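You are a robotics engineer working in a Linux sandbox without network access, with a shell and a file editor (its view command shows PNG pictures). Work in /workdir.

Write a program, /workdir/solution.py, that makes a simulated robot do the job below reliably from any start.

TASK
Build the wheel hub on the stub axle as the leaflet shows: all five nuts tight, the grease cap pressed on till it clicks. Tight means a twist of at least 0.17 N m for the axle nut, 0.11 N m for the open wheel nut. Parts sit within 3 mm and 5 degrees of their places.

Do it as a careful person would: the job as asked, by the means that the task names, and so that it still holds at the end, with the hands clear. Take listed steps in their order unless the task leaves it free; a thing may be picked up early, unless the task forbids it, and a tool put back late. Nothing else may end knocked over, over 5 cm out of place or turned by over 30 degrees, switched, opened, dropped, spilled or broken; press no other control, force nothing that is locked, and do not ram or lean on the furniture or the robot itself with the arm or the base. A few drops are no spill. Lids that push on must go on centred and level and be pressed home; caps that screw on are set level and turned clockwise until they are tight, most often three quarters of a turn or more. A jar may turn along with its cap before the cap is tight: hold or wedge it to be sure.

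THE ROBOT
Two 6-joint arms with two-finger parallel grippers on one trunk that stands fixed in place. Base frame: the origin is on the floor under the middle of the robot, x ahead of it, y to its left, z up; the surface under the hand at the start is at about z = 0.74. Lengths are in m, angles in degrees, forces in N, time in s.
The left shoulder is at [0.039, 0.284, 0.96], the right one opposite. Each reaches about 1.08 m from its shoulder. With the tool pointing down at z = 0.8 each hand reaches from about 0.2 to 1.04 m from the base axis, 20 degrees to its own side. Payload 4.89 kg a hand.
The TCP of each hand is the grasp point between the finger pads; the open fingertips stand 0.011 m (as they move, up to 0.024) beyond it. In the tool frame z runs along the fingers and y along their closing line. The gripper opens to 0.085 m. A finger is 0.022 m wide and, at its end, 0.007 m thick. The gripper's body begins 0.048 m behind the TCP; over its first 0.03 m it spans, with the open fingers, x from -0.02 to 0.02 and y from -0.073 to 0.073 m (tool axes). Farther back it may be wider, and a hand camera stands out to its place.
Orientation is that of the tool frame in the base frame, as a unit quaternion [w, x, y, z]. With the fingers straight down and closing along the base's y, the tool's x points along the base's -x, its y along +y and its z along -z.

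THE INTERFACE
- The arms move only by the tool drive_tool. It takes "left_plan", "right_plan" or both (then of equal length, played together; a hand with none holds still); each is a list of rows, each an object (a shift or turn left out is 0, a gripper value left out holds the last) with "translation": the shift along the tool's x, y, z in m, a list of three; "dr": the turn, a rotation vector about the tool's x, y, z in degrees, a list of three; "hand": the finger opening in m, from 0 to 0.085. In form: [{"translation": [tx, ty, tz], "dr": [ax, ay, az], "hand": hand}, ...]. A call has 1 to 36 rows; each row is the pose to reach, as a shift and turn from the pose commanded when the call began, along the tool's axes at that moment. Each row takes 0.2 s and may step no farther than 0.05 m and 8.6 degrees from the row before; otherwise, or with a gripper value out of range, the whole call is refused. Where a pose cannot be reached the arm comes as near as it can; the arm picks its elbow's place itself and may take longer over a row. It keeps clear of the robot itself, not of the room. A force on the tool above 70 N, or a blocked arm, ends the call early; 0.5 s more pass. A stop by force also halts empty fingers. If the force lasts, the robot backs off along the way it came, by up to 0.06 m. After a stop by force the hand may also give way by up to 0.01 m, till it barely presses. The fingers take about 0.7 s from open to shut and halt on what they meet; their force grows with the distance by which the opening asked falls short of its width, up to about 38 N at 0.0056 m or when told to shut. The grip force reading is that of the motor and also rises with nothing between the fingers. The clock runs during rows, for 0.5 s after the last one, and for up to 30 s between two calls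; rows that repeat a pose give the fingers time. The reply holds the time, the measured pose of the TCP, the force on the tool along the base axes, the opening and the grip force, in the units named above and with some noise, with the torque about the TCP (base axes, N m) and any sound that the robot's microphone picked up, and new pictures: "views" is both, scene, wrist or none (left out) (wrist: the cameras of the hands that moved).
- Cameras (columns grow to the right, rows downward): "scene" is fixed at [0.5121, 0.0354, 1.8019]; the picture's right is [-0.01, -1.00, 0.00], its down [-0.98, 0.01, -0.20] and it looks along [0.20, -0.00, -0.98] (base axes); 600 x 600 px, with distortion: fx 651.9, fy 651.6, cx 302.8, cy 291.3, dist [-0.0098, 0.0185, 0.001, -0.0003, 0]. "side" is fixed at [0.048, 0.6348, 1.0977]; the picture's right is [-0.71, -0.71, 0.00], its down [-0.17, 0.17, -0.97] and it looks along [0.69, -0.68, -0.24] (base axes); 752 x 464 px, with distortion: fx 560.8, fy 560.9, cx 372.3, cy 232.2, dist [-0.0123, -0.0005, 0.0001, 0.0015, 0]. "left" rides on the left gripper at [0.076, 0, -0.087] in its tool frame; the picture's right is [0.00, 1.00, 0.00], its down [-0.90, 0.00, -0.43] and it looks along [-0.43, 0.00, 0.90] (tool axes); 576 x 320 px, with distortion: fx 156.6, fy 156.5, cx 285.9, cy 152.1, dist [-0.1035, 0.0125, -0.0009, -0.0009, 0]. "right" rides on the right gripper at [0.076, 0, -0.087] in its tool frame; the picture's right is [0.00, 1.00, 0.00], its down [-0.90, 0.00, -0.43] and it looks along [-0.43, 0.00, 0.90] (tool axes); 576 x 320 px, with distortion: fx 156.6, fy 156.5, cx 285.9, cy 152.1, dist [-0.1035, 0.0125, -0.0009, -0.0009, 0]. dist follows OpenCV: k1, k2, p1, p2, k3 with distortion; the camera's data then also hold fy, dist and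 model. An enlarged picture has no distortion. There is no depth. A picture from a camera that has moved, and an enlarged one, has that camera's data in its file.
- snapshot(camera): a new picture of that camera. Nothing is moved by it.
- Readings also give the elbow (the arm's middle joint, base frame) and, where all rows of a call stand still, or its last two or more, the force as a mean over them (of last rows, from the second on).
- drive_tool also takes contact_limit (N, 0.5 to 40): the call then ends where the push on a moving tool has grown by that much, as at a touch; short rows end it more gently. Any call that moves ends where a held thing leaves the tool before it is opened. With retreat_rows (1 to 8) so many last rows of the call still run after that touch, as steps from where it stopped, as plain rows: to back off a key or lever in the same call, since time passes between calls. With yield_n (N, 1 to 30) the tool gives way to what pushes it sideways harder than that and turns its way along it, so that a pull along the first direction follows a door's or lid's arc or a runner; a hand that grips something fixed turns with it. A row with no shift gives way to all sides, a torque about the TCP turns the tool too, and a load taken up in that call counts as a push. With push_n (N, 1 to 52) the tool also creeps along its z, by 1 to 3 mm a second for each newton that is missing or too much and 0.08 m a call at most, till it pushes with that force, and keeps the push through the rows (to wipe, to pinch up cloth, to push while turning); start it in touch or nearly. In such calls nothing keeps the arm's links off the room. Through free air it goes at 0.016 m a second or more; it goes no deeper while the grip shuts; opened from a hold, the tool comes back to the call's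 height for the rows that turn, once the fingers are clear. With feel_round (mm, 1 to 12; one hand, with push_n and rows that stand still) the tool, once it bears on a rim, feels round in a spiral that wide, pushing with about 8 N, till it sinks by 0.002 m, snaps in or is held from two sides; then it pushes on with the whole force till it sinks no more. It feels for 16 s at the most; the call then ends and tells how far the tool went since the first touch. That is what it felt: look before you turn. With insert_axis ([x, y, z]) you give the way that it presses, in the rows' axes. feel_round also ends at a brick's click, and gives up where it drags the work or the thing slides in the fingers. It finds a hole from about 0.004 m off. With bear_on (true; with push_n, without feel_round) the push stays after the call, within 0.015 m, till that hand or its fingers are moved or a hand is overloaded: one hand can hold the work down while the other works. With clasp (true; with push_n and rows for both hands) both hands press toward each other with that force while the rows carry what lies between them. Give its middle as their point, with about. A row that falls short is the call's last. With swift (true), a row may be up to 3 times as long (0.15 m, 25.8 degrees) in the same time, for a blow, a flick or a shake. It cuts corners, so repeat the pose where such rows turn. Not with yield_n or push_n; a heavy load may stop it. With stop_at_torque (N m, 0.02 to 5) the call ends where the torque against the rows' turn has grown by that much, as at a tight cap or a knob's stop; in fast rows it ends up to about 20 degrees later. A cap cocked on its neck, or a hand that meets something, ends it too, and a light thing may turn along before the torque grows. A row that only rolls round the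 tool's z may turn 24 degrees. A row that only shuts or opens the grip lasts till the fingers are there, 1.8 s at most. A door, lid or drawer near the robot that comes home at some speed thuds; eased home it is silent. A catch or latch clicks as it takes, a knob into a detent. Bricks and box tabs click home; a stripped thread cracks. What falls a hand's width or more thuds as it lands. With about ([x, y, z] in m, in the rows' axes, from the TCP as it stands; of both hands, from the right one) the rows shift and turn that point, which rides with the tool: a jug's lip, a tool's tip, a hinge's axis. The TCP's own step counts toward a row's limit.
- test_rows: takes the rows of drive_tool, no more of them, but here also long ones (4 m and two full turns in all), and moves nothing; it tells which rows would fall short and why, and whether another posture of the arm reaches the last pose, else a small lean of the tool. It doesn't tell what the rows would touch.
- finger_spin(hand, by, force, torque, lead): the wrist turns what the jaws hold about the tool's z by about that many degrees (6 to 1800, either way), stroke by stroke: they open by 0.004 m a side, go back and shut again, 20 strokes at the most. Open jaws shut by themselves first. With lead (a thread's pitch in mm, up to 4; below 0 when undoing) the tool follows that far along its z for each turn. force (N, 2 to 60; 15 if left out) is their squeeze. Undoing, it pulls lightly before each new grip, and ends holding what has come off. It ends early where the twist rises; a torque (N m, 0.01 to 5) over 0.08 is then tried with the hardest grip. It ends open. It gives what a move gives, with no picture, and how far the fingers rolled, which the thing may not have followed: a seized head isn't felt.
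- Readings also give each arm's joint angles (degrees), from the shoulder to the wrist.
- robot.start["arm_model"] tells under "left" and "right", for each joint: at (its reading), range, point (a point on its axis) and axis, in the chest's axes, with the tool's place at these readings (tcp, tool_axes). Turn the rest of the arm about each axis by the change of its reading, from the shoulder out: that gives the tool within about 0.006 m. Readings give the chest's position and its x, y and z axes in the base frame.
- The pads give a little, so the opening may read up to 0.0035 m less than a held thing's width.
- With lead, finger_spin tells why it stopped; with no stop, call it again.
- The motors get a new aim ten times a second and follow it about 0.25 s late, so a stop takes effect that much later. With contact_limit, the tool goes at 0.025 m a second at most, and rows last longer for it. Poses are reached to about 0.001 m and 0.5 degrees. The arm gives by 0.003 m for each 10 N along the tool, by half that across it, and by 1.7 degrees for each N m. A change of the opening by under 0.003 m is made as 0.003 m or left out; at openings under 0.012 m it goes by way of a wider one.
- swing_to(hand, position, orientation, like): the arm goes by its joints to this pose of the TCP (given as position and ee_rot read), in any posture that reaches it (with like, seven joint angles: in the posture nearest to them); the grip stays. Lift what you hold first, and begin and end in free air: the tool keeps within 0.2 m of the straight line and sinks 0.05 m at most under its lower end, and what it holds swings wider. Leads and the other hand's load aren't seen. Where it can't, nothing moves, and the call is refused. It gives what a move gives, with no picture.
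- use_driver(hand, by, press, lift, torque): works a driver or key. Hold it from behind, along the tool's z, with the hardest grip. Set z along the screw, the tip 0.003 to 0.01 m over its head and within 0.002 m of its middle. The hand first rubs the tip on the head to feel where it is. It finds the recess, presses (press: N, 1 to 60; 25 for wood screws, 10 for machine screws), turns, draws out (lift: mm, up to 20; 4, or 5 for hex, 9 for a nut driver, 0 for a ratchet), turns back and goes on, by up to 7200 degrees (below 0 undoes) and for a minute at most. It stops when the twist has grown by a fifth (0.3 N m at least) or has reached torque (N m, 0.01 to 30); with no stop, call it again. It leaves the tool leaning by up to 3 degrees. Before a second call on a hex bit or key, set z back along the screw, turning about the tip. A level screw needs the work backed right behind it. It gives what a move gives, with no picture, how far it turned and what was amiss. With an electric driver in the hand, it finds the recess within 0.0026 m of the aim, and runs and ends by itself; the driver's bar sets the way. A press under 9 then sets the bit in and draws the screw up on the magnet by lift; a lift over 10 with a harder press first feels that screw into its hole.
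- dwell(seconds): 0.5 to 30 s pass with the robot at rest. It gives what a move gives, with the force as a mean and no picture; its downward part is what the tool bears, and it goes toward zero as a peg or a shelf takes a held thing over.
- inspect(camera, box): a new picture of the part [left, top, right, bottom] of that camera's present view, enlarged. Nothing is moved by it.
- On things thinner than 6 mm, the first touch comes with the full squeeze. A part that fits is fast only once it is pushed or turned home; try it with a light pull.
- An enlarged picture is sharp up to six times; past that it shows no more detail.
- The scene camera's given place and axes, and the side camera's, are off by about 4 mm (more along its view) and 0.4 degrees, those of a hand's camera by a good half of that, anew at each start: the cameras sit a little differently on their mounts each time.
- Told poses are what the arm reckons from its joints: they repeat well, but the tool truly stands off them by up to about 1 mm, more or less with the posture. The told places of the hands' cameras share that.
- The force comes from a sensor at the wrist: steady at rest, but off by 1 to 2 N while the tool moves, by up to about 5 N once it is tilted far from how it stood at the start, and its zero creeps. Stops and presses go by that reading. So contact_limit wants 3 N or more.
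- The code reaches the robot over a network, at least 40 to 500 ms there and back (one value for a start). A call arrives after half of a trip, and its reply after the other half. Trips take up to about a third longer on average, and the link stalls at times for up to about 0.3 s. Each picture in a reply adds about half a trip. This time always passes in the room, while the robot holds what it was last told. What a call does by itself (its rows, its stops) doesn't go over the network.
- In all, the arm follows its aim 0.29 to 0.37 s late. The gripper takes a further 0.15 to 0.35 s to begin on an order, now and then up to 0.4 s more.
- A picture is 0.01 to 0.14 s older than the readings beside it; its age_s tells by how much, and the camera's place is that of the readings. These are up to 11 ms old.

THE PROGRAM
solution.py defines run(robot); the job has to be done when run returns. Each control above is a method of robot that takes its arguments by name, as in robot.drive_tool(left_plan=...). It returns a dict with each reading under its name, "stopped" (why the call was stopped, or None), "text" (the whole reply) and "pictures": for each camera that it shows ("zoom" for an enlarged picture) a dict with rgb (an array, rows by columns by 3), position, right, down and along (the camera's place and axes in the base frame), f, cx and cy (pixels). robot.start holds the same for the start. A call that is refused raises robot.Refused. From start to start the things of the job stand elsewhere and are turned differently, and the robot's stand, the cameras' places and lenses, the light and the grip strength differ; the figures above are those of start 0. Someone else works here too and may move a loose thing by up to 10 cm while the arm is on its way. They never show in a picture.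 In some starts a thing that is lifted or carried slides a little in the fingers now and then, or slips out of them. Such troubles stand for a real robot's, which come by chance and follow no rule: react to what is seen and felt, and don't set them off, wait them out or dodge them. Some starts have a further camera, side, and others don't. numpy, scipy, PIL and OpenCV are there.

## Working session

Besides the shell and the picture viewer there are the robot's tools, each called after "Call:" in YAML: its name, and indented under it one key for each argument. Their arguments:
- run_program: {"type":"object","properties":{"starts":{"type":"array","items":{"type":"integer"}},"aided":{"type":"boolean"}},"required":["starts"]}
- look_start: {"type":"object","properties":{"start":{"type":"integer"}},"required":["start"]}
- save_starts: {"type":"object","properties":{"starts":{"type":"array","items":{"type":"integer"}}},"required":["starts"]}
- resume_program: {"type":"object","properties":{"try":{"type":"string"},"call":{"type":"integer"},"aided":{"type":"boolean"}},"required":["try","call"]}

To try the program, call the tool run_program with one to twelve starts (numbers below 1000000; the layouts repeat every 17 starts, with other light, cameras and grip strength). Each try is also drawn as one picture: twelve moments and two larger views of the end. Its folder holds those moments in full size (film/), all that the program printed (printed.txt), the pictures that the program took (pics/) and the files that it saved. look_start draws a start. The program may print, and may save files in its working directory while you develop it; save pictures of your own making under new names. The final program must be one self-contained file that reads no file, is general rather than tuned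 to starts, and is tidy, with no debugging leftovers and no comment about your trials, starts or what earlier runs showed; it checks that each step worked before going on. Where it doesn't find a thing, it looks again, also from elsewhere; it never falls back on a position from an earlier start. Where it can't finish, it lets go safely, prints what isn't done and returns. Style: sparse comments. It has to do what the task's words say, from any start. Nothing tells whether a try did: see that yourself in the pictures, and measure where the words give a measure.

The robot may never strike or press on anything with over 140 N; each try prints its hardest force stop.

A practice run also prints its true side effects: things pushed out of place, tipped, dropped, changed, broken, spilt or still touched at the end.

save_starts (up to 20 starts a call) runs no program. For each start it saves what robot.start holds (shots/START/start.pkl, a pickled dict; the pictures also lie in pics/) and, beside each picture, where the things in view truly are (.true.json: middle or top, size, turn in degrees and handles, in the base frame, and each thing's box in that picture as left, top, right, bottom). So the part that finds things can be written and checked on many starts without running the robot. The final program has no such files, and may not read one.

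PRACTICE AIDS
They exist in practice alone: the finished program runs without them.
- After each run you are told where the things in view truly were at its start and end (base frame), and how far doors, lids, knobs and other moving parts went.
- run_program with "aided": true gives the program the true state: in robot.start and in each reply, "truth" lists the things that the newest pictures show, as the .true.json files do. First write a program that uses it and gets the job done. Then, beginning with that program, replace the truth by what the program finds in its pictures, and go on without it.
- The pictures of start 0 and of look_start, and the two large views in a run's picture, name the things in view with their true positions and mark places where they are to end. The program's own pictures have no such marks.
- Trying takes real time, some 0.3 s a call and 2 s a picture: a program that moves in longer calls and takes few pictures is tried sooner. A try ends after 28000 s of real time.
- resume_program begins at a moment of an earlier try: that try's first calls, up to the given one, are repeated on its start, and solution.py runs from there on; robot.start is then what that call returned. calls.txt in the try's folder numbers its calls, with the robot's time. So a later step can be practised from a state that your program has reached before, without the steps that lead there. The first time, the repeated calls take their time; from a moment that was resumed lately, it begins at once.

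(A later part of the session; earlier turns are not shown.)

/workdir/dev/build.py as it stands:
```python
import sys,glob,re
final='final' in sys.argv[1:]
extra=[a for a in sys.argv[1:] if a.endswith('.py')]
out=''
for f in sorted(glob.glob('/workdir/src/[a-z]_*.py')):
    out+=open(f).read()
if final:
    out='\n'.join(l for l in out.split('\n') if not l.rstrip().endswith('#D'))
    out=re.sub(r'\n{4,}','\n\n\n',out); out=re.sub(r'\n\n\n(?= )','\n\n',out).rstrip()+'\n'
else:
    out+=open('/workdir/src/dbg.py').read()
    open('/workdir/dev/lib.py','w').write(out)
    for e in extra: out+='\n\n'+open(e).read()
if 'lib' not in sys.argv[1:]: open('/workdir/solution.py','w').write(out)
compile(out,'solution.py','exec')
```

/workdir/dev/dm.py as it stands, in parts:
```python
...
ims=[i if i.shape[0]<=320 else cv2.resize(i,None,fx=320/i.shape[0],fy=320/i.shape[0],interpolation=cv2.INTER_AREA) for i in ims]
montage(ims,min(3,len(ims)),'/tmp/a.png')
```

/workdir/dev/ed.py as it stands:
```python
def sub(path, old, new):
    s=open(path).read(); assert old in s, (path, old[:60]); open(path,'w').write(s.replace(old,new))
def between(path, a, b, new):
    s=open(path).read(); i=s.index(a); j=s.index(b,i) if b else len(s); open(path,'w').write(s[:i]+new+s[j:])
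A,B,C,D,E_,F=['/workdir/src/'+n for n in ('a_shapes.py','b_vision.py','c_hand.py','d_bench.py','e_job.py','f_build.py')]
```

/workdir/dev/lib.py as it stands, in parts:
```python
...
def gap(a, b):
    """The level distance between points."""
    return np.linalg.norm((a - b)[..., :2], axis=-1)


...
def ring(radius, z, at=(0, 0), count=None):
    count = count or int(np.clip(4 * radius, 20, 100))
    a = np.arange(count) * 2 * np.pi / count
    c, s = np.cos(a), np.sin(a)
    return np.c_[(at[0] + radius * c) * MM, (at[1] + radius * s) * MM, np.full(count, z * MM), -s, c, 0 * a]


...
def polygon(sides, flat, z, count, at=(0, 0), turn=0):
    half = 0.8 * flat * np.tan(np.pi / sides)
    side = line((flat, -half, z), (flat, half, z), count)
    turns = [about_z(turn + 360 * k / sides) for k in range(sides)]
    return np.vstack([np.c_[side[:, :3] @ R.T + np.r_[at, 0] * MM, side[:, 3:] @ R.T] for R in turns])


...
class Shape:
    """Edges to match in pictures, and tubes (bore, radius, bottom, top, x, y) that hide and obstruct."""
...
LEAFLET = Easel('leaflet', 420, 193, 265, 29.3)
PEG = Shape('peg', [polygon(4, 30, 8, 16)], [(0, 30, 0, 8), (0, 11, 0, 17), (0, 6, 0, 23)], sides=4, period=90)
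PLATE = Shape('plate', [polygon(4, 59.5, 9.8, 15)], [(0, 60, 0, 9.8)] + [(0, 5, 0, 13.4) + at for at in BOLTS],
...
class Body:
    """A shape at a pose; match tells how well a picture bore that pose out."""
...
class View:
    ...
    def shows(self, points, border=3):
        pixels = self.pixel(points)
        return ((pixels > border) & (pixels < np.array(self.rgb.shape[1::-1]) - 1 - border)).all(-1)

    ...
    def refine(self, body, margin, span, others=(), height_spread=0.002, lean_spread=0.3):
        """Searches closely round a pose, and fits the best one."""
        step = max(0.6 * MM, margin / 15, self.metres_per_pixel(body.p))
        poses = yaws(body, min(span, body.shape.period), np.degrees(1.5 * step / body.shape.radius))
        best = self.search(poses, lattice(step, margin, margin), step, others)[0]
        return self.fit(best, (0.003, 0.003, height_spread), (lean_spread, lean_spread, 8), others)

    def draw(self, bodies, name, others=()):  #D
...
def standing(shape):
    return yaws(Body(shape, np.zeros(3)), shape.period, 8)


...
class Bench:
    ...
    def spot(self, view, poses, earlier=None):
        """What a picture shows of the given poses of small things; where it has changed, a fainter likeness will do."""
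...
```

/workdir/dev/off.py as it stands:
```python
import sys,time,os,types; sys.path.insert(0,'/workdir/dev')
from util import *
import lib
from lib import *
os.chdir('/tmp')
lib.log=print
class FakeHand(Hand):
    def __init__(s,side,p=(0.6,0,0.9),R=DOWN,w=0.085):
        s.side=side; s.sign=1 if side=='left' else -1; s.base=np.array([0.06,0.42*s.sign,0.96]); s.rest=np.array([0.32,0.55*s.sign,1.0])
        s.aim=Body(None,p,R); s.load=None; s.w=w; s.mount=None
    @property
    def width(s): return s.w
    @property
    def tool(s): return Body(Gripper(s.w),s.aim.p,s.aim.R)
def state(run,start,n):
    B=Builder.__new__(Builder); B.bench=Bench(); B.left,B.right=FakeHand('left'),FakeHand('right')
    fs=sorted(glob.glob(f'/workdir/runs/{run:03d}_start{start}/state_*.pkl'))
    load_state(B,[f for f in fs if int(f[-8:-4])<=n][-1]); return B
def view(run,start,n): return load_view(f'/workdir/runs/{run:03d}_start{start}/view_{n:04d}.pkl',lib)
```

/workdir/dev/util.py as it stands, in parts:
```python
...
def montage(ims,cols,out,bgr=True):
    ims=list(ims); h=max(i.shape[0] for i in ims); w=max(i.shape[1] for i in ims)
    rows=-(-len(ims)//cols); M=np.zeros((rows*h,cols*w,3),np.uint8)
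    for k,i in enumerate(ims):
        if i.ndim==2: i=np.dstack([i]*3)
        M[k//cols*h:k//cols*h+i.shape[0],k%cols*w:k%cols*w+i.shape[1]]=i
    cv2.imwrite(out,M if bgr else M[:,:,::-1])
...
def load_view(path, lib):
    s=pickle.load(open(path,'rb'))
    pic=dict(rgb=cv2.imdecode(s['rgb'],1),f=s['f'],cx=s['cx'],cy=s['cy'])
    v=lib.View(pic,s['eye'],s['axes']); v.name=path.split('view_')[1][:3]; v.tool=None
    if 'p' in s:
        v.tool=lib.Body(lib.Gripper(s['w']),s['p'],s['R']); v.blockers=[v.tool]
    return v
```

```bash
cd /workdir; for s in 41 42 43 44 45 46 47 48 49 50 51 52; do echo -n "$s snap:$(grep -c 'heard: snap' runs/018_start$s/log.txt) thud:$(grep -c 'thud' runs/018_start$s/log.txt) crack:$(grep -c 'crack' runs/018_start$s/log.txt) tw: "; grep twists runs/018_start$s/log.txt | sed 's/.*\[\(.*\)\].*/\1/' | awk '{printf "%s(%d) ", $NF, NF-1}'; echo; done; grep -B22 -A30 "does not come to rest" runs/018_start45/log.txt | cut -c1-210
```

```text
41 snap:1 thud:0 crack:0 tw: 0.33(19) 0.33(4) 0.33(3) 0.34(3) 0.32(3) 
42 snap:1 thud:0 crack:0 tw: 0.3(19) 0.31(3) 0.36(3) 0.32(4) 0.37(4) 0.34(3) 
43 snap:1 thud:0 crack:0 tw: 0.23(19) 0.33(5) 0.37(2) 0.32(2) 0.31(2) 0.36(3) 
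44 snap:1 thud:0 crack:0 tw: 0.29(19) 0.34(6) 0.33(3) 0.35(3) 0.33(3) 0.31(3) 
45 snap:1 thud:0 crack:0 tw: 0.26(19) 0.33(5) 0.36(2) 0.34(2) 0.33(2) 0.35(2) 
46 snap:1 thud:0 crack:0 tw: 0.3(18) 0.36(3) 0.3(2) 0.36(3) 0.32(3) 
47 snap:1 thud:1 crack:0 tw: 0.24(19) 0.31(19) 0.33(3) 0.38(3) 0.33(3) 0.32(4) 0.34(3) 
48 snap:1 thud:0 crack:0 tw: 0.28(19) 0.32(4) 0.4(3) 0.33(3) 0.36(4) 0.33(3) 
49 snap:1 thud:0 crack:0 tw: 0.31(17) 0.3(3) 0.34(3) 0.35(4) 0.34(3) 
50 snap:1 thud:0 crack:0 tw: 0.28(19) 0.34(4) 0.35(3) 0.34(3) 0.32(4) 0.31(2) 
51 snap:1 thud:0 crack:0 tw: 0.23(19) 0.33(7) 0.33(3) 0.32(2) 0.36(3) 0.32(3) 
52 snap:1 thud:0 crack:0 tw: 0.27(19) 0.33(3) 0.35(3) 0.3(3) 0.3(3) 0.36(3) 
[33] 68.7 L drive_ n3  {'contact_limit': 8} [771.8  99.5 879.2] yaw -14.7 [-0.4 -0.2] F [-0.2 -0.3 -0.3] T [ 0.06 -0.06  0.01] w 46.7 g 44.0 
[34] 75.7 L drive_ n30  {'contact_limit': 6} [771.6  99.7 820.4] yaw -14.7 [-0.4 -0.2] F [ 0.3 -0.3 -1. ] T [0.07 0.05 0.01] w 46.7 g 44.5 
[35] 78.5 L drive_ n10  {'contact_limit': 6} [771.2  99.6 807. ] yaw -14.7 [-0.4 -0.2] F [ 0.2 -0.1  0.9] T [ 0.03 -0.01  0.01] w 46.7 g 44.4 stopped in row 10 (left hand): CONTACT
    lowered <bearing [770.8  99.7 779.2] yaw 5.3 lean [-0.  -0.1] m 0.98> off [-0.16  0.35] lowest 40.1
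[36] 80.1 L drive_ n1 h60  [771.2  99.6 807. ] yaw -14.7 [-0.4 -0.2] F [ 0.1 -0.3  0.3] T [ 0.08 -0.04  0.01] w 60.0 g 0.0 
[37] 82.7 L drive_ n8   [771.1  99.8 904. ] yaw -14.7 [-0.4 -0.2] F [-0.1 -0.1  0. ] T [ 0.03 -0.02  0.  ] w 60.0 g 0.0 
[38] 84.7 L drive_ n2 h85  [771.2  99.7 903.9] yaw -14.7 [ 0.1 -0.2] F [-0.2  0.2  0.5] T [-0.01 -0.03  0.  ] w 84.8 g 0.1 
    spindle <bearing [770.7  99.7 778.8] yaw -0.8 lean [-0.4  0. ] m 0.92> off [-0.22  0.35 -0.26]
    ===== spacer
    grip <tool [1020.4 -149.9  767.8] yaw -170.0 lean [  6.3 -35.5] m 0.00> room 16.0
[40] 90.3 L drive_ n18 h85  [320.5 550.1 999.9] yaw 0.1 [-0.2 -0. ] F [ 0.  -0.2  0.1] T [ 0.07 -0.01  0.01] w 84.8 g 0.0 
[41] 95.7 R drive_ n22 h41  [1019.5 -149.2  889.3] yaw 9.9 [  5.9 -35.3] F [ 0.7 -1.   0.3] T [0.11 0.17 0.09] w 41.6 g 0.0 
[42] 99.8 R drive_ n16  {'contact_limit': 8} [1020.3 -149.4  820. ] yaw 9.9 [  6.  -35.2] F [ 1.2 -1.4  0.5] T [0.14 0.22 0.16] w 41.6 g 0.0 
    look <spacer [1028.3 -148.5  739.1] yaw -0.2 lean [ 0. -0.] m 0.88> -> <spacer [1025.7 -146.2  739.7] yaw -2.5 lean [0. 0.] m 0.90> [0.9]
[44] 102.1 R drive_ n3 h41  [1019.7 -147.4  820. ] yaw 10.2 [  4.7 -26.9] F [ 1.  -0.7  0.2] T [0.06 0.18 0.06] w 41.6 g 0.0 
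[45] 105.4 R drive_ n12  {'contact_limit': 8} [1019.8 -147.6  769.1] yaw 10.2 [  4.7 -26.9] F [ 0.3 -1.4  0.3] T [0.16 0.11 0.12] w 41.6 g 0.1 
[46] 107.2 R drive_ n1 h0  [1019.9 -147.6  768.5] yaw 10.2 [  4.8 -26.6] F [ 1.  -0.8  0.2] T [0.06 0.24 0.08] w 27.2 g 44.4 
[47] 108.4 R drive_ n1   [1019.9 -147.6  768.5] yaw 10.2 [  4.8 -26.6] F [ 1.4 -0.6  0. ] T [0.06 0.25 0.08] w 27.2 g 44.8 
[48] 110.6 R drive_ n6   [1020.1 -147.6  838. ] yaw 10.2 [  4.8 -26.6] F [ 1.  -0.7 -0.4] T [0.09 0.18 0.08] w 27.2 g 45.1 
[49] 113.4 R drive_ n9   [742.7 -62.2 838.1] yaw -0.1 [  0.1 -27. ] F [ 1.1 -0.7 -0.5] T [0.08 0.19 0.06] w 27.2 g 45.0 
[50] 116.2 R drive_ n9  {'contact_limit': 8} [743.  -62.2 803.2] yaw 0.0 [  0.2 -27. ] F [ 0.9 -0.4  0.7] T [0.04 0.23 0.04] w 27.2 g 44.9 
[51] 117.7 R drive_ n13  {'contact_limit': 5} [743.8 -62.2 799.2] yaw -0.0 [  0.2 -27. ] F [ 0.7 -1.5  1.3] T [0.17 0.19 0.11] w 27.2 g 44.8 stopped in row 4 (right hand): CONTACT
    SETBACK the spacer does not come to rest on the table
[52] 119.5 R drive_ n4   [742.5 -61.7 837.7] yaw 0.0 [  0.2 -27. ] F [ 0.9 -1.4 -1. ] T [0.17 0.13 0.1 ] w 27.2 g 45.0 
[53] 121.5 R drive_ n5   [ 636.4 -121.5  837.8] yaw -0.0 [ -0.2 -27.2] F [ 1.2 -1.1  0.3] T [0.13 0.26 0.09] w 27.2 g 45.0 
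[54] 124.1 R drive_ n8  {'contact_limit': 8} [ 637.1 -121.2  802.5] yaw -0.0 [ -0.2 -27.2] F [ 1.5 -0.7  0.1] T [0.08 0.28 0.08] w 27.2 g 44.5 
[55] 127.1 R drive_ n13  {'contact_limit': 5} [ 637.6 -121.9  768.3] yaw -0.0 [ -0.1 -27.2] F [ 1.1 -0.6  1.2] T [0.09 0.21 0.06] w 27.2 g 44.9 stopped in row 11 (right hand): CONTACT
[56] 128.6 R drive_ n1 h40  [ 637.6 -121.9  768.3] yaw -0.0 [ -0.1 -27.2] F [ 1.2 -0.7  0.4] T [0.07 0.19 0.05] w 40.0 g 0.0 
[57] 131.5 R drive_ n10   [ 637.  -122.   890.9] yaw -0.0 [ -0.1 -27.2] F [ 0.9 -0.8  0.2] T [0.09 0.17 0.06] w 40.0 g 0.1 
[58] 135.5 R drive_ n15 h85  [ 319.8 -549.6  998.9] yaw 0.0 [ 0.2 -0.1] F [1.2 0.4 0.1] T [-0.06  0.18  0.  ] w 85.1 g 0.2 
    large <hub [816.8 222.5 744.1] yaw 20.8 lean [ 0. -0.] m 0.83> [0.83, 0.51, 0.4, 0.83]
    stock hub(817,223,739 0.83) peg(658,-283,739 1.00) washer(660,-288,747 1.00) spacer(643,-124,739 0.99) wheel nut(808,-53,739 0.97) wheel nut(891,-122,739 0.94) wheel nut(589,-213,739 0.93) wheel nut(903,-22
[72] 164.0 L drive_ n18 h85  [771.4  99.8 904.4] yaw -14.9 [-0.2  0. ] F [-0.3  0.2  0.6] T [ 0.   -0.05  0.  ] w 84.8 g 0.2 
    spindle <spacer [770.   99.7 793.4] yaw -0.0 lean [-0.   0.6] m 0.49> off [-0.92  0.38  0.31]
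    grip <tool [ 643.  -124.3  770.8] yaw 150.0 lean [ 0. -0.] m 0.00> room 16.3
[74] 167.2 L drive_ n8 h41  [ 643.8 -125.   889.1] yaw -29.9 [-0.2  0.1] F [ 0.1 -0.3  0.2] T [ 0.07  0.01 -0.01] w 40.8 g 0.1 
[75] 171.2 L drive_ n15  {'contact_limit': 8} [ 643.9 -124.2  820.8] yaw -29.8 [-0.2  0.2] F [0.3 0.  0.4] T [0.04 0.03 0.02] w 40.8 g 0.0 
    look <spacer [ 643.  -124.4  739.1] yaw -2.6 lean [-0. -0.] m 0.99> -> <spacer [ 643.9 -122.2  739.5] yaw -0.0 lean [-0.  0.] m 0.98> [0.98]
[77] 173.2 L drive_ n2 h41  [ 644.  -122.3  820.5] yaw -29.8 [-0.2  0.2] F [ 0.1 -0.3  0.2] T [0.08 0.   0.  ] w 40.8 g 0.0 
[78] 176.3 L drive_ n11  {'contact_limit': 8} [ 644.  -121.8  771.1] yaw -29.8 [-0.2  0.2] F [-0.3  0.2  0.3] T [ 0.01 -0.06  0.01] w 40.8 g 0.0 
[79] 178.1 L drive_ n1 h0  [ 644.1 -121.8  771.4] yaw -29.8 [0.3 0.1] F [-0.1  0.2  0.4] T [ 0.05 -0.02  0.01] w 27.2 g 44.9 
[80] 179.3 L drive_ n1   [ 644.1 -121.8  771.4] yaw -29.8 [0.3 0.1] F [-0.1  0.2  0.4] T [ 0.04 -0.04  0.01] w 27.2 g 44.9 
[81] 182.4 L drive_ n10   [ 643.9 -121.8  895.9] yaw -29.8 [0.3 0.1] F [-0.1 -0.1 -0.8] T [ 0.03 -0.04 -0.01] w 27.2 g 45.1 
[82] 185.0 L drive_ n8   [772.2  99.  896.3] yaw -14.9 [ 0.5 -0.1] F [-0.6 -0.3 -0.8] T [ 0.06 -0.11  0.  ] w 27.2 g 44.4 
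    load <spacer [-0.1 -0.  31.9] yaw 150.2 lean [ 0.2 -0.2] m 0.98> -> <spacer [-0.1  0.  31.8] yaw 150.3 lean [ 0.2 -0.2] m 0.92>
[84] 187.1 L drive_ n3  {'contact_limit': 8} [772.   98.5 888.2] yaw -14.9 [ 0.5 -0.1] F [ 0.   0.1 -0.1] T [-0.02 -0.03 -0.01] w 27.2 g 44.8 
[85] 188.9 L drive_ n4  {'contact_limit': 8} [770.9  98.8 884.3] yaw -14.9 [ 0.5 -0.1] F [-0.2 -0.2  0. ] T [ 0.06 -0.04  0.01] w 27.2 g 44.7 
[86] 195.8 L drive_ n30  {'contact_limit': 6} [770.9  99.1 825.3] yaw -14.9 [ 0.5 -0.1] F [-0.1  0.   0.3] T [ 0.01 -0.05  0.01] w 27.2 g 45.2 
[87] 197.4 L drive_ n4  {'contact_limit': 6} [770.9  99.1 825.3] yaw -14.9 [ 0.5 -0.1] F [0.1 0.  0.8] T [-0.01 -0.02  0.  ] w 27.2 g 44.9 stopped in row 4 (left hand): CONTACT
    lowered <spacer [771.   99.3 793.5] yaw 14.8 lean [ 0.2 -0.2] m 0.92> off [ 0.05 -0.  ] lowest 54.3
[88] 199.0 L drive_ n1 h40  [770.9  99.1 825.2] yaw -14.9 [ 0.5 -0.1] F [-0.1  0.1  0.3] T [ 0.04 -0.01  0.  ] w 40.0 g 0.0 
[89] 201.4 L drive_ n7   [771.   99.2 904. ] yaw -14.9 [ 0.5 -0.1] F [-0.3 -0.3  0.5] T [ 0.05 -0.04  0.  ] w 40.0 g 0.0 
[90] 203.4 L drive_ n2 h85  [770.9  99.4 903.7] yaw -14.9 [-0.1  0. ] F [ 0.2 -0.1  0.2] T [0.04 0.03 0.01] w 85.1 g 0.0 
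```

```bash
cd /workdir; grep "stock" runs/018_start45/log.txt | cut -c1-400; for s in 41 48 51; do grep -B3 -A1 "not where" runs/018_start$s/log.txt | cut -c1-250; grep "stock" runs/018_start$s/log.txt | cut -c1-400; done
```

```text
    stock hub(818,223,739 0.83) peg(658,-283,739 1.00) washer(660,-288,747 1.00) wheel nut(808,-53,739 0.97) wheel nut(589,-213,739 0.93) wheel nut(891,-122,739 0.93) wheel nut(903,-224,739 0.92) axle nut(717,-128,739 0.91) spacer(1028,-148,739 0.88) grease cap(675,-35,739 0.81) bearing(654,41,739 0.82) bearing(840,-259,739 0.77)
    stock hub(817,223,739 0.83) peg(658,-283,739 1.00) washer(660,-288,747 1.00) spacer(643,-124,739 0.99) wheel nut(808,-53,739 0.97) wheel nut(891,-122,739 0.94) wheel nut(589,-213,739 0.93) wheel nut(903,-224,739 0.92) grease cap(729,-29,739 0.85) axle nut(717,-128,739 0.91) bearing(840,-259,739 0.76)
[77] 153.4 L drive_ n9 h32  [746.6 194.  888.5] yaw -77.8 [-0.2 -0. ] F [-0.6 -0.8  0.4] T [ 0.09 -0.1   0.03] w 31.9 g 0.0 
[78] 157.4 L drive_ n16  {'contact_limit': 8} [746.4 193.7 817.8] yaw -77.7 [-0.2 -0. ] F [-0.1 -0.6  0.8] T [ 0.05 -0.01  0.01] w 31.9 g 0.1 
    look <wheel nut [745.8 193.9 739.8] yaw 12.6 lean [-0.  0.] m 0.93> -> <wheel nut [737.5 187.5 744.5] yaw 14.4 lean [39.   0.1] m 0.11> [0.08, 0.11, 0.11]
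    SETBACK the wheel nut is not where it was seen
[80] 159.2 L drive_ n1 h45  [746.4 193.7 817.8] yaw -77.7 [-0.2 -0. ] F [-0.4 -0.3  0.6] T [-0.02 -0.07  0.01] w 45.1 g 0.0 
    stock peg(615,-274,740 1.00) hub(650,341,740 0.82) washer(618,-275,748 1.00) spacer(713,-221,740 0.97) grease cap(926,-259,740 0.90) wheel nut(622,-170,740 0.95) wheel nut(588,-18,740 0.94) wheel nut(746,194,740 0.93) axle nut(853,51,740 0.91) wheel nut(549,-65,740 0.88) bearing(814,208,740 0.82) bearing(748,-88,740 0.82)
    stock hub(650,341,740 0.82) peg(615,-274,740 1.00) washer(618,-275,748 1.00) grease cap(926,-259,740 0.90) wheel nut(622,-170,740 0.95) wheel nut(588,-18,740 0.94) axle nut(853,51,740 0.90) wheel nut(804,193,740 0.91) bearing(748,-88,740 0.83) wheel nut(549,-65,740 0.87)
[140] 275.1 L drive_ n21 h60  [777.1 -72.9 890.8] yaw -19.7 [-0.3  0.1] F [ 0.7 -0.3  0. ] T [ 0.03  0.09 -0.01] w 60.5 g 0.0 
[141] 279.4 L drive_ n18  {'contact_limit': 8} [775.6 -74.3 810.1] yaw -20.1 [-0.3  0.1] F [ 0.3 -0.4  0.3] T [0.07 0.04 0.01] w 60.5 g 0.0 
    look <bearing [775.5 -74.3 738.9] yaw 9.8 lean [ 0. -0.] m 0.95> -> <bearing [780.2 -65.8 757.6] yaw -83.3 lean [89.7 -7.7] m 0.24> [0.04, 0.24, 0.03]
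    SETBACK the bearing is not where it was seen
[143] 281.3 L drive_ n1 h74  [775.5 -74.3 810.2] yaw -20.2 [-0.2 -0.3] F [ 0.5 -0.5  0.2] T [0.08 0.06 0.  ] w 73.3 g 0.0 
    stock hub(847,459,739 0.85) washer(660,-176,739 0.99) grease cap(717,29,739 0.89) wheel nut(678,227,739 0.97) wheel nut(704,-105,739 0.96) wheel nut(900,-247,739 0.96) wheel nut(851,-62,739 0.94) spacer(898,193,739 0.90) bearing(787,-140,739 0.82) axle nut(746,-241,739 0.86) bearing(896,47,739 0.78) peg(736,118,749 0.70)
    stock washer(660,-176,739 0.99) grease cap(686,-14,739 0.90) wheel nut(704,-105,739 0.96) wheel nut(900,-247,739 0.96) wheel nut(640,254,739 0.95) wheel nut(851,-62,739 0.94) bearing(740,-141,739 0.85) axle nut(746,-241,739 0.86) peg(656,-174,739 0.66)
    stock wheel nut(900,-247,739 0.96) wheel nut(851,-62,739 0.94) peg(656,-174,739 0.67) wheel nut(626,-155,747 0.46)
    stock wheel nut(900,-247,739 0.96) wheel nut(851,-62,739 0.94) wheel nut(728,-67,739 T 0.93) peg(656,-174,739 0.67)
    stock wheel nut(900,-247,739 0.96) wheel nut(851,-62,739 0.94) wheel nut(679,-120,739 0.92) peg(656,-174,739 0.67)
[76] 152.8 R drive_ n5 h37  [764.9 -19.  888.9] yaw 24.5 [-0.3  0.2] F [-0.3 -1.2 -0.1] T [ 0.16 -0.03  0.01] w 37.1 g 0.0 
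[77] 157.1 R drive_ n17  {'contact_limit': 8} [765.3 -19.  812.3] yaw 24.5 [-0.3  0.2] F [-0.5 -1.5  0.8] T [ 0.22 -0.08  0.02] w 37.1 g 0.1 
    look <axle nut [765.1 -20.  739.5] yaw -5.5 lean [-0. -0.] m 0.90> -> <axle nut [776.5  -8.9 745.5] yaw -30.1 lean [ 2.6 29. ] m 0.09> [0.03, 0.06, 0.09]
    SETBACK the axle nut is not where it was seen
[79] 159.4 R drive_ n1 h50  [765.3 -18.9 812.5] yaw 25.0 [-0.2  0.2] F [-0.9 -1.   0.9] T [ 0.16 -0.11  0.03] w 50.4 g 0.1 
    stock peg(676,-216,740 1.00) hub(659,339,740 0.80) washer(679,-219,748 1.00) spacer(642,-59,740 0.99) grease cap(857,-3,740 0.88) wheel nut(733,-77,740 0.95) wheel nut(651,5,740 0.93) bearing(554,-161,740 0.86) axle nut(765,-20,740 0.90) wheel nut(776,-181,740 0.91) wheel nut(793,193,740 0.90) bearing(646,-132,740 0.84)
    stock peg(676,-216,740 1.00) hub(660,340,740 0.80) washer(679,-219,748 1.00) axle nut(778,-83,740 0.97) grease cap(857,-3,740 0.90) wheel nut(733,-77,740 0.96) wheel nut(793,193,740 0.91) wheel nut(776,-181,740 0.91) wheel nut(616,-28,740 0.90) bearing(554,-161,740 0.85)
```

```bash
cd /workdir; grep -v '^\[' runs/018_start47/log.txt | cut -c1-200 | grep -A12 "SETBACK" | head -90
```

```text
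    SETBACK the bearing slipped out of the fingers
    stock peg(568,-150,739 1.00) washer(571,-148,747 1.00) grease cap(718,-300,739 0.91) wheel nut(638,-19,739 0.97) wheel nut(861,54,739 0.97) wheel nut(849,-139,739 0.97) axle nut(759,13,739 0.94) w
    spindle <bearing [719.5 150.  813.9] yaw 0.3 lean [0.5 1.8] m 0.44> off [-0.86  0.02 -1.48]
    grip <tool [883.7 -47.  765.3] yaw -170.0 lean [ 1.6 -8.9] m 0.00> room 16.1
    look <bearing [885.5 -46.7 739.4] yaw -5.0 lean [0. 0.] m 0.78> -> <bearing [886.8 -44.9 738.9] yaw 3.1 lean [-0.  0.] m 0.83> [0.83, 0.2, 0.3]
    grip <tool [771.3 -74.9 767.8] yaw 160.0 lean [ 0. -0.] m 0.00> room 16.2
    look <bearing [771.3 -74.9 739.4] yaw 13.3 lean [0. 0.] m 0.83> -> <bearing [772.4 -75.2 739.3] yaw 0.0 lean [-0.   0.1] m 0.97> [0.97]
    load <bearing [ 0.5 -0.  28.5] yaw 160.3 lean [0.3 0. ] m 0.97> -> <bearing [ 0.2 -0.  28.3] yaw 160.3 lean [0.3 0.1] m 0.99>
    lowered <bearing [721.1 150.3 825.3] yaw 7.7 lean [-0.1 -0. ] m 0.99> off [0.74 0.36] lowest 85.8
    spindle <bearing [720.9 150.3 815.1] yaw -0.0 lean [-0.1 -0.1] m 0.91> off [ 0.55  0.35 -0.24]
    ===== washer
    grip <tool [ 567.6 -149.8  778.5] yaw -170.0 lean [ 0. -0.] m 0.00> room 11.2
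    look <washer [ 567.6 -149.8  756.4] yaw 0.0 lean [0. 0.] m 1.00> -> <washer [ 568.5 -149.4  756.6] yaw 0.0 lean [-0.  0.] m 0.96> [0.36, 0.96]
--
    SETBACK the wheel nut slipped out of the fingers
    stock peg(568,-150,739 1.00) wheel nut(861,54,739 0.98) wheel nut(849,-139,739 0.97) wheel nut(638,-19,739 0.97) wheel nut(464,406,739 0.45)
    stock peg(568,-150,739 1.00) wheel nut(861,54,739 0.98) wheel nut(849,-139,739 0.97) wheel nut(638,-19,739 0.97) wheel nut(688,-118,739 T 0.76)
    spindle <wheel nut [787.  131.6 801.4] yaw 9.3 lean [-0.5 -0.2] m 0.45> off [-1.06 -0.64 -0.32]
    grip <tool [860.5  54.  772.6] yaw 178.0 lean [ 0. -0.] m 0.00> room 16.0
    look <wheel nut [860.5  54.  739.4] yaw 28.0 lean [-0.  0.] m 0.98> -> <wheel nut [862.3  55.9 740.7] yaw 28.4 lean [-0.  0.] m 0.96> [0.96]
    load <wheel nut [ 0.4 -0.  33.9] yaw 150.0 lean [0.  0.2] m 0.96> -> <wheel nut [ 0.1  0.  34.3] yaw 150.0 lean [0.  0.2] m 1.00>
    stud <stud [788.1 132.2 801.7] yaw -14.7 lean [0. 0.] m 0.00> -> <stud [787.4 127.4 801.7] yaw -18.5 lean [ 0. -0.] m 1.00>
    lowered <wheel nut [787.2 127.4 812.2] yaw 15.3 lean [-0.  -0.1] m 1.00> off [-0.18  0.06] lowest 72.8
    spindle <wheel nut [786.3 126.5 808. ] yaw -15.1 lean [ 0.2 -0.3] m 1.00> off [-1.15 -0.89  4.58]
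    spindle <wheel nut [786.4 127.3 804.1] yaw -14.7 lean [ 0.3 -0.1] m 0.94> off [0.15 0.78 0.68]
    spindle <wheel nut [786.  125.5 803.5] yaw 13.7 lean [0.3 0. ] m 0.93> off [-0.38 -1.73  0.15]
    twists [0.   0.2  0.27 0.38] rest 0.0033333333333333335
--
    SETBACK the wheel nut slipped out of the fingers
    stock peg(568,-150,739 1.00) wheel nut(841,-102,739 0.52)
    stock peg(568,-150,739 1.00) wheel nut(841,-102,739 T 0.89)
    spindle <wheel nut [691.2  85.8 801.3] yaw -17.8 lean [0.1 0.2] m 0.27> off [ 1.06 -0.98 -0.34]
    grip <tool [838.5 -93.8 768.5] yaw 104.7 lean [-34.8  -9.1] m 0.00> room 16.0
    look <wheel nut [ 843.1 -111.   748.9] yaw 159.2 lean [-87.  -22.9] m 0.89> -> <wheel nut [ 844.5 -109.8  749.2] yaw -55.9 lean [86.9 23.1] m 0.91> [0.35, 0.91]
    grip <tool [771.  -75.3 772.6] yaw 150.0 lean [ 0. -0.] m 0.00> room 16.0
    look <wheel nut [771.  -75.3 739.4] yaw 120.0 lean [ 0. -0.] m 0.91> -> <wheel nut [773.  -74.2 740.6] yaw -0.4 lean [0. 0.] m 0.95> [0.95]
    SETBACK the wheel nut slipped out of the fingers
    stock peg(568,-150,739 1.00) wheel nut(465,406,739 0.47)
    stock peg(568,-150,739 1.00) wheel nut(783,-97,739 T 0.88)
    spindle <wheel nut [691.1  85.9 801.4] yaw -17.8 lean [0.1 0.2] m 0.26> off [ 1.   -0.91 -0.33]
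    grip <tool [ 786.6 -104.6  768.5] yaw -66.2 lean [32.9 14.5] m 0.00> room 15.8
    look <wheel nut [ 787.1 -105.7  749.2] yaw -156.2 lean [-82.3 -36.3] m 0.88> -> <wheel nut [ 788.  -103.6  749. ] yaw 138.5 lean [-78.9 -42.8] m 0.96> [0.29, 0.96]
    grip <tool [770.9 -75.1 772.6] yaw 169.8 lean [ 0. -0.] m 0.00> room 16.0
    look <wheel nut [770.9 -75.1 758.4] yaw -40.2 lean [ 0. -0.] m 0.96> -> <wheel nut [772.6 -74.4 740.6] yaw 19.2 lean [-0.  0.] m 0.95> [0.95]
    load <wheel nut [-0.3  0.  32.5] yaw 150.1 lean [-0.2 -0.2] m 0.95> -> <wheel nut [-0.4  0.1 32.4] yaw 149.9 lean [-0.2 -0.2] m 0.99>
    stud <stud [690.1  86.8 801.7] yaw -115.6 lean [0. 0.] m 0.00> -> <stud [688.5  88.9 801.6] yaw -117.0 lean [0. 0.] m 0.95>
    lowered <wheel nut [688.7  88.5 812.9] yaw 94.6 lean [ 0.  -0.1] m 0.99> off [ 0.14 -0.43] lowest 73.5
    spindle <wheel nut [688.2  87.9 807.7] yaw -15.2 lean [ 0.2 -0.4] m 0.93> off [-0.33 -1.01  4.32]
    spindle <wheel nut [688.7  87.3 803.7] yaw -14.5 lean [ 0.1 -0.1] m 0.88> off [ 0.5  -0.55  0.31]
```

```bash
cd /workdir; python3 - <<'EOF'
import sys; sys.path.insert(0,'/workdir/dev')
from off import *
ims=[]
for s in range(41,53):
    fs=sorted(glob.glob(f'/workdir/runs/018_start{s}/view_*s0.pkl'))
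    v=load_view(fs[0],lib); im=cv2.resize(v.rgb[:,:,::-1].copy(),(450,450),interpolation=cv2.INTER_AREA); cv2.putText(im,str(s),(5,20),0,0.7,(0,255,255),2); ims.append(im)
montage(ims,4,'/tmp/a.png')
EOF
```

```text
(no output)
```

View /tmp/a.png

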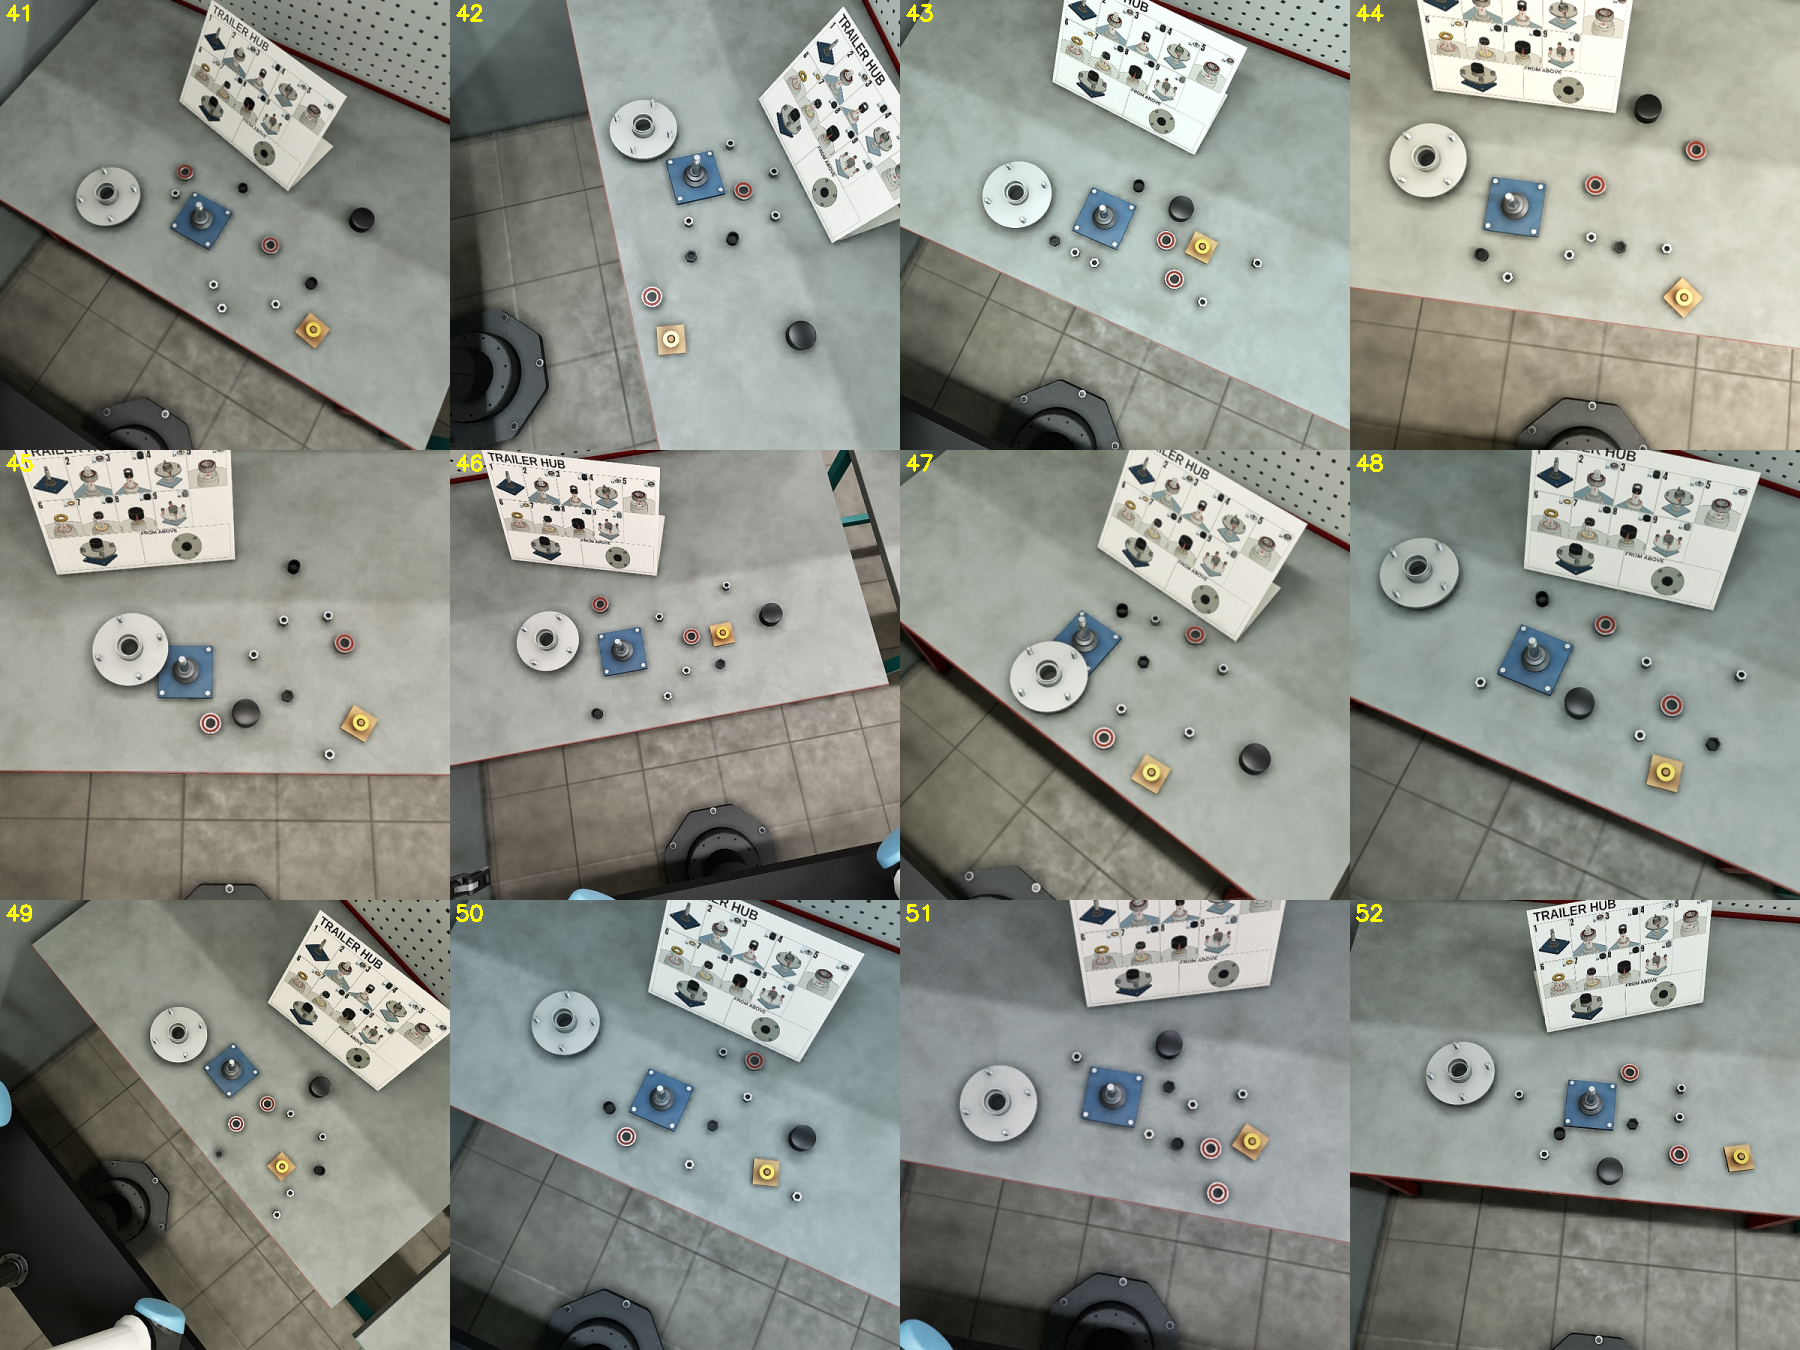

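```bash
cd /workdir; python3 - <<'EOF'
import sys; sys.path.insert(0,'/workdir/dev')
from off import *
fs=sorted(glob.glob('/workdir/runs/018_start48/view_*s0.pkl'))
B=state(18,48,30).bench; B.loose=[]
ims=[]
for f in sorted(glob.glob(fs[0][:-5]+'*.pkl')):
    v=load_view(f,lib); p=np.array([[.656,-.174,.74]])
    if v.shows(p,0)[0] and not f.endswith('s0.pkl'):
        c=B.spot(v,[standing(PEG)]); b=v.refine(Body(PEG,p[0]),.006,90,(),.004); print(f[-8:],c,b)
        ims.append(v.draw([b]+c,'x'))
montage(ims,len(ims),'/tmp/a.png')
EOF
```

```text
5s11.pkl [<peg [ 656.  -174.2  738. ] yaw 8.2 lean [-0.  0.] m 0.66>, <peg [ 647.7 -175.3  739. ] yaw 8.5 lean [-0. -0.] m 0.62>, <peg [ 662.2 -173.2  738.9] yaw 8.6 lean [-0. -0.] m 0.59>, <peg [ 654.7 -165.1  738.4] yaw 10.1 lean [-0.  0.] m 0.48>, <peg [ 656.8 -180.2  738.3] yaw 8.1 lean [0. 0.] m 0.47>] <peg [ 655.  -173.8  741.7] yaw 8.5 lean [-0. -0.] m 0.89>
5s12.pkl [<peg [ 656.  -174.2  738. ] yaw 8.4 lean [-0.  0.] m 0.62>, <peg [ 647.6 -175.3  739.1] yaw 8.7 lean [-0. -0.] m 0.59>, <peg [ 662.8 -173.2  738.3] yaw 8.2 lean [0. 0.] m 0.53>, <peg [ 654.6 -165.1  738.5] yaw 10.4 lean [-0.  0.] m 0.55>] <peg [ 655.  -173.9  741.6] yaw 8.4 lean [-0. -0.] m 0.91>
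5s15.pkl [<peg [ 657.5 -189.   740.2] yaw 8.3 lean [ 0. -0.] m 0.52>] <peg [ 655.  -173.9  741.6] yaw 8.5 lean [ 0. -0.] m 0.96>
5s16.pkl [<peg [ 500.2 -263.5  738.9] yaw 0.4 lean [-0. -0.] m 0.47>] <peg [ 655.  -173.9  741.5] yaw 8.5 lean [ 0. -0.] m 0.94>
```

View /tmp/a.png

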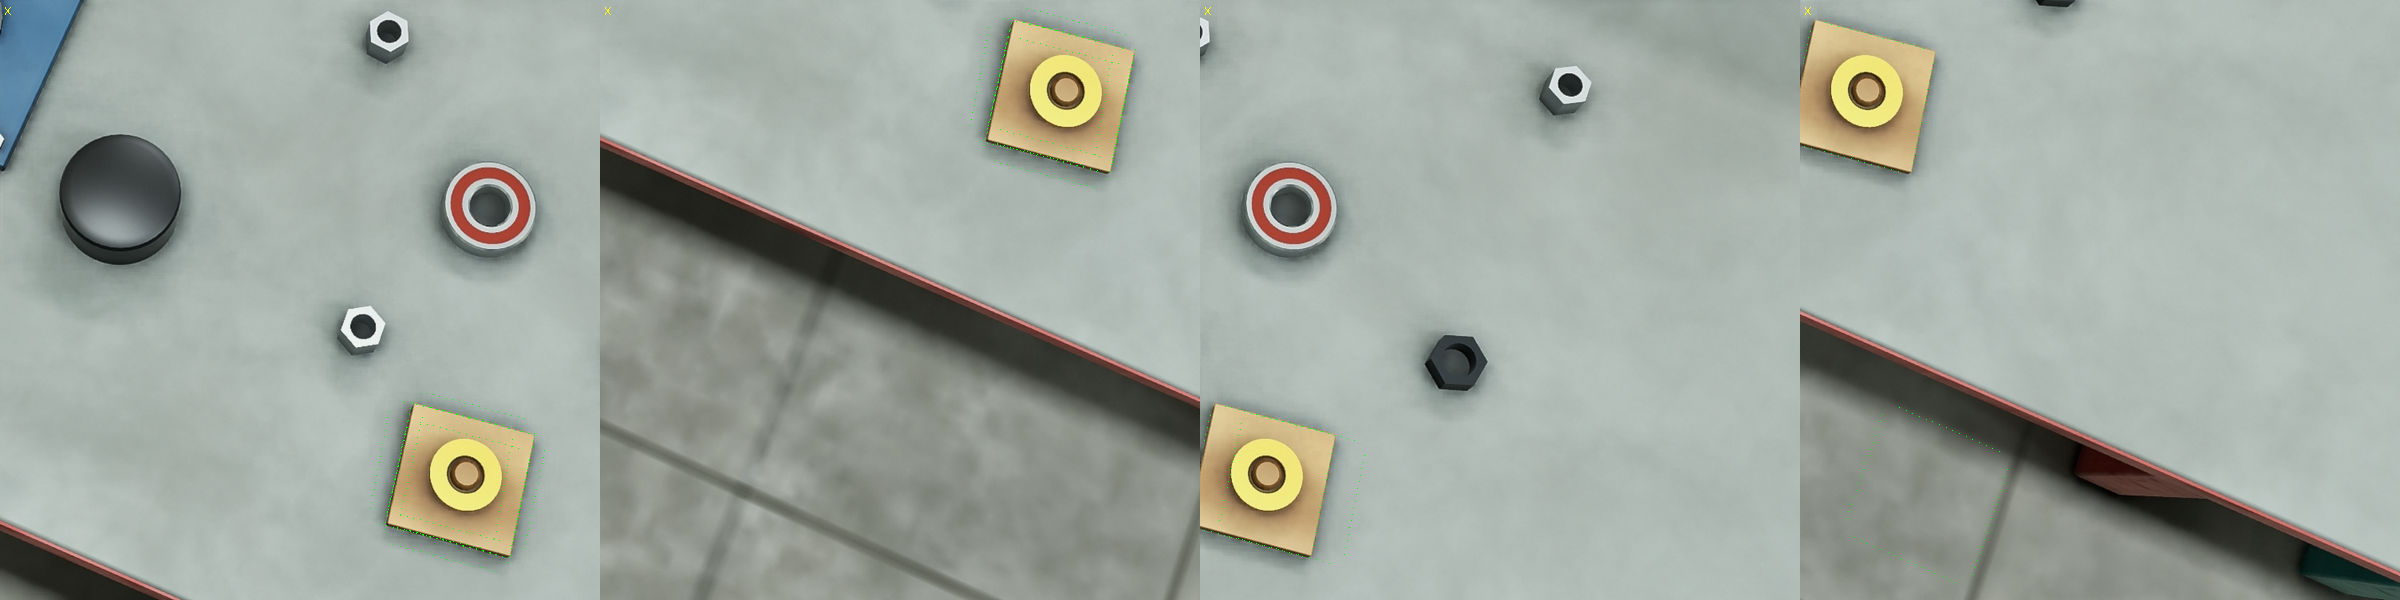

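```bash
cd /workdir; cat > /tmp/e3.py <<'EOF'
import sys; sys.path.insert(0,'/workdir/dev')
from ed import *
sub(A,"""PEG = Shape('peg', [polygon(4, 30, 8, 16)], [(0, 30, 0, 8), (0, 11, 0, 17), (0, 6, 0, 23)], sides=4, period=90)""",
"""PEG = Shape('peg', [polygon(4, 30, 8, 16), polygon(4, 30, 0, 16), ring(6, 23)],
            [(0, 30, 0, 8), (0, 11, 0, 17), (0, 5, 0, 23)], sides=4, period=90)""")
EOF
python3 /tmp/e3.py; python3 dev/build.py lib; python3 - <<'EOF'
import sys; sys.path.insert(0,'/workdir/dev')
from off import *
for s in range(41,53):
  fs=sorted(glob.glob(f'/workdir/runs/018_start{s}/view_*s0.pkl'))
  for f0 in {fs[0],fs[-1]}:
    B=state(18,s,max(30,int(f0.split('view_')[1][:4]))).bench; B.loose=[]
    c=[b for f in sorted(glob.glob(f0[:-5]+'*.pkl')) if not f.endswith('s0.pkl') for b in B.spot(load_view(f,lib),[standing(PEG)])]
    c.sort(key=lambda b:-b.match); print(s,f0[-11:],c[0],[round(b.match,2) for b in c if gap(b.p,c[0].p)>.03][:2])
EOF
```

```text
41 _0025s0.pkl <peg [ 614.6 -274.4  737.2] yaw -11.0 lean [-0.  0.] m 0.97> [0.67, 0.51]
41 _0099s0.pkl <peg [ 614.6 -274.4  737.2] yaw -11.0 lean [-0.  0.] m 0.97> [0.59, 0.51]
42 _0026s0.pkl <peg [ 674.1 -111.6  736.6] yaw -9.0 lean [-0.  0.] m 0.89> [0.68, 0.6]
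43 _0025s0.pkl <peg [ 751.5 -146.   737.4] yaw -3.8 lean [-0.  0.] m 1.00> [0.66, 0.59]
44 _0022s0.pkl <peg [ 571.4 -138.1  740.2] yaw -38.2 lean [-0.  0.] m 0.87> [0.55, 0.47]
44 _0046s0.pkl <peg [ 571.4 -138.1  740.2] yaw -38.2 lean [-0. -0.] m 0.87> [0.53, 0.5]
45 _0021s0.pkl <peg [ 657.5 -283.2  739.1] yaw -31.7 lean [ 0. -0.] m 0.99> [0.59, 0.49]
45 _0071s0.pkl <peg [ 657.5 -283.2  739.2] yaw -31.7 lean [ 0. -0.] m 1.00> [0.64, 0.48]
46 _0022s0.pkl <peg [767.8 -81.8 739.2] yaw 1.1 lean [0. 0.] m 1.00> [0.6, 0.46]
47 _0025s0.pkl <peg [ 567.7 -149.5  736. ] yaw 6.4 lean [-0.  0.] m 0.97> [0.49]
47 _0516s0.pkl <peg [ 567.6 -149.5  736.4] yaw 6.4 lean [-0.  0.] m 0.91> []
48 _0025s0.pkl <peg [738.2 116.4 748.8] yaw 0.4 lean [-0.  0.] m 0.57> [0.57, 0.55]
48 _0413s0.pkl <peg [ 656.8 -175.4  738.3] yaw 8.5 lean [-0.  0.] m 0.72> []
49 _0022s0.pkl <peg [ 653.1 -262.   736.8] yaw 3.5 lean [-0. -0.] m 1.00> [0.64, 0.55]
50 _0025s0.pkl <peg [ 761.2 -198.   737.9] yaw 18.6 lean [0. 0.] m 0.93> [0.63, 0.59]
50 _0359s0.pkl <peg [ 761.2 -198.   738.1] yaw 18.5 lean [0. 0.] m 0.96> [0.48, 0.47]
51 _0098s0.pkl <peg [ 676.3 -215.5  738.9] yaw -24.0 lean [0. 0.] m 0.99> [0.64, 0.6]
51 _0025s0.pkl <peg [ 676.3 -215.6  738.7] yaw -24.0 lean [0. 0.] m 0.97> [0.62, 0.54]
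52 _0021s0.pkl <peg [ 720.  -259.5  737.3] yaw 11.8 lean [0. 0.] m 1.00> [0.53, 0.52]
```

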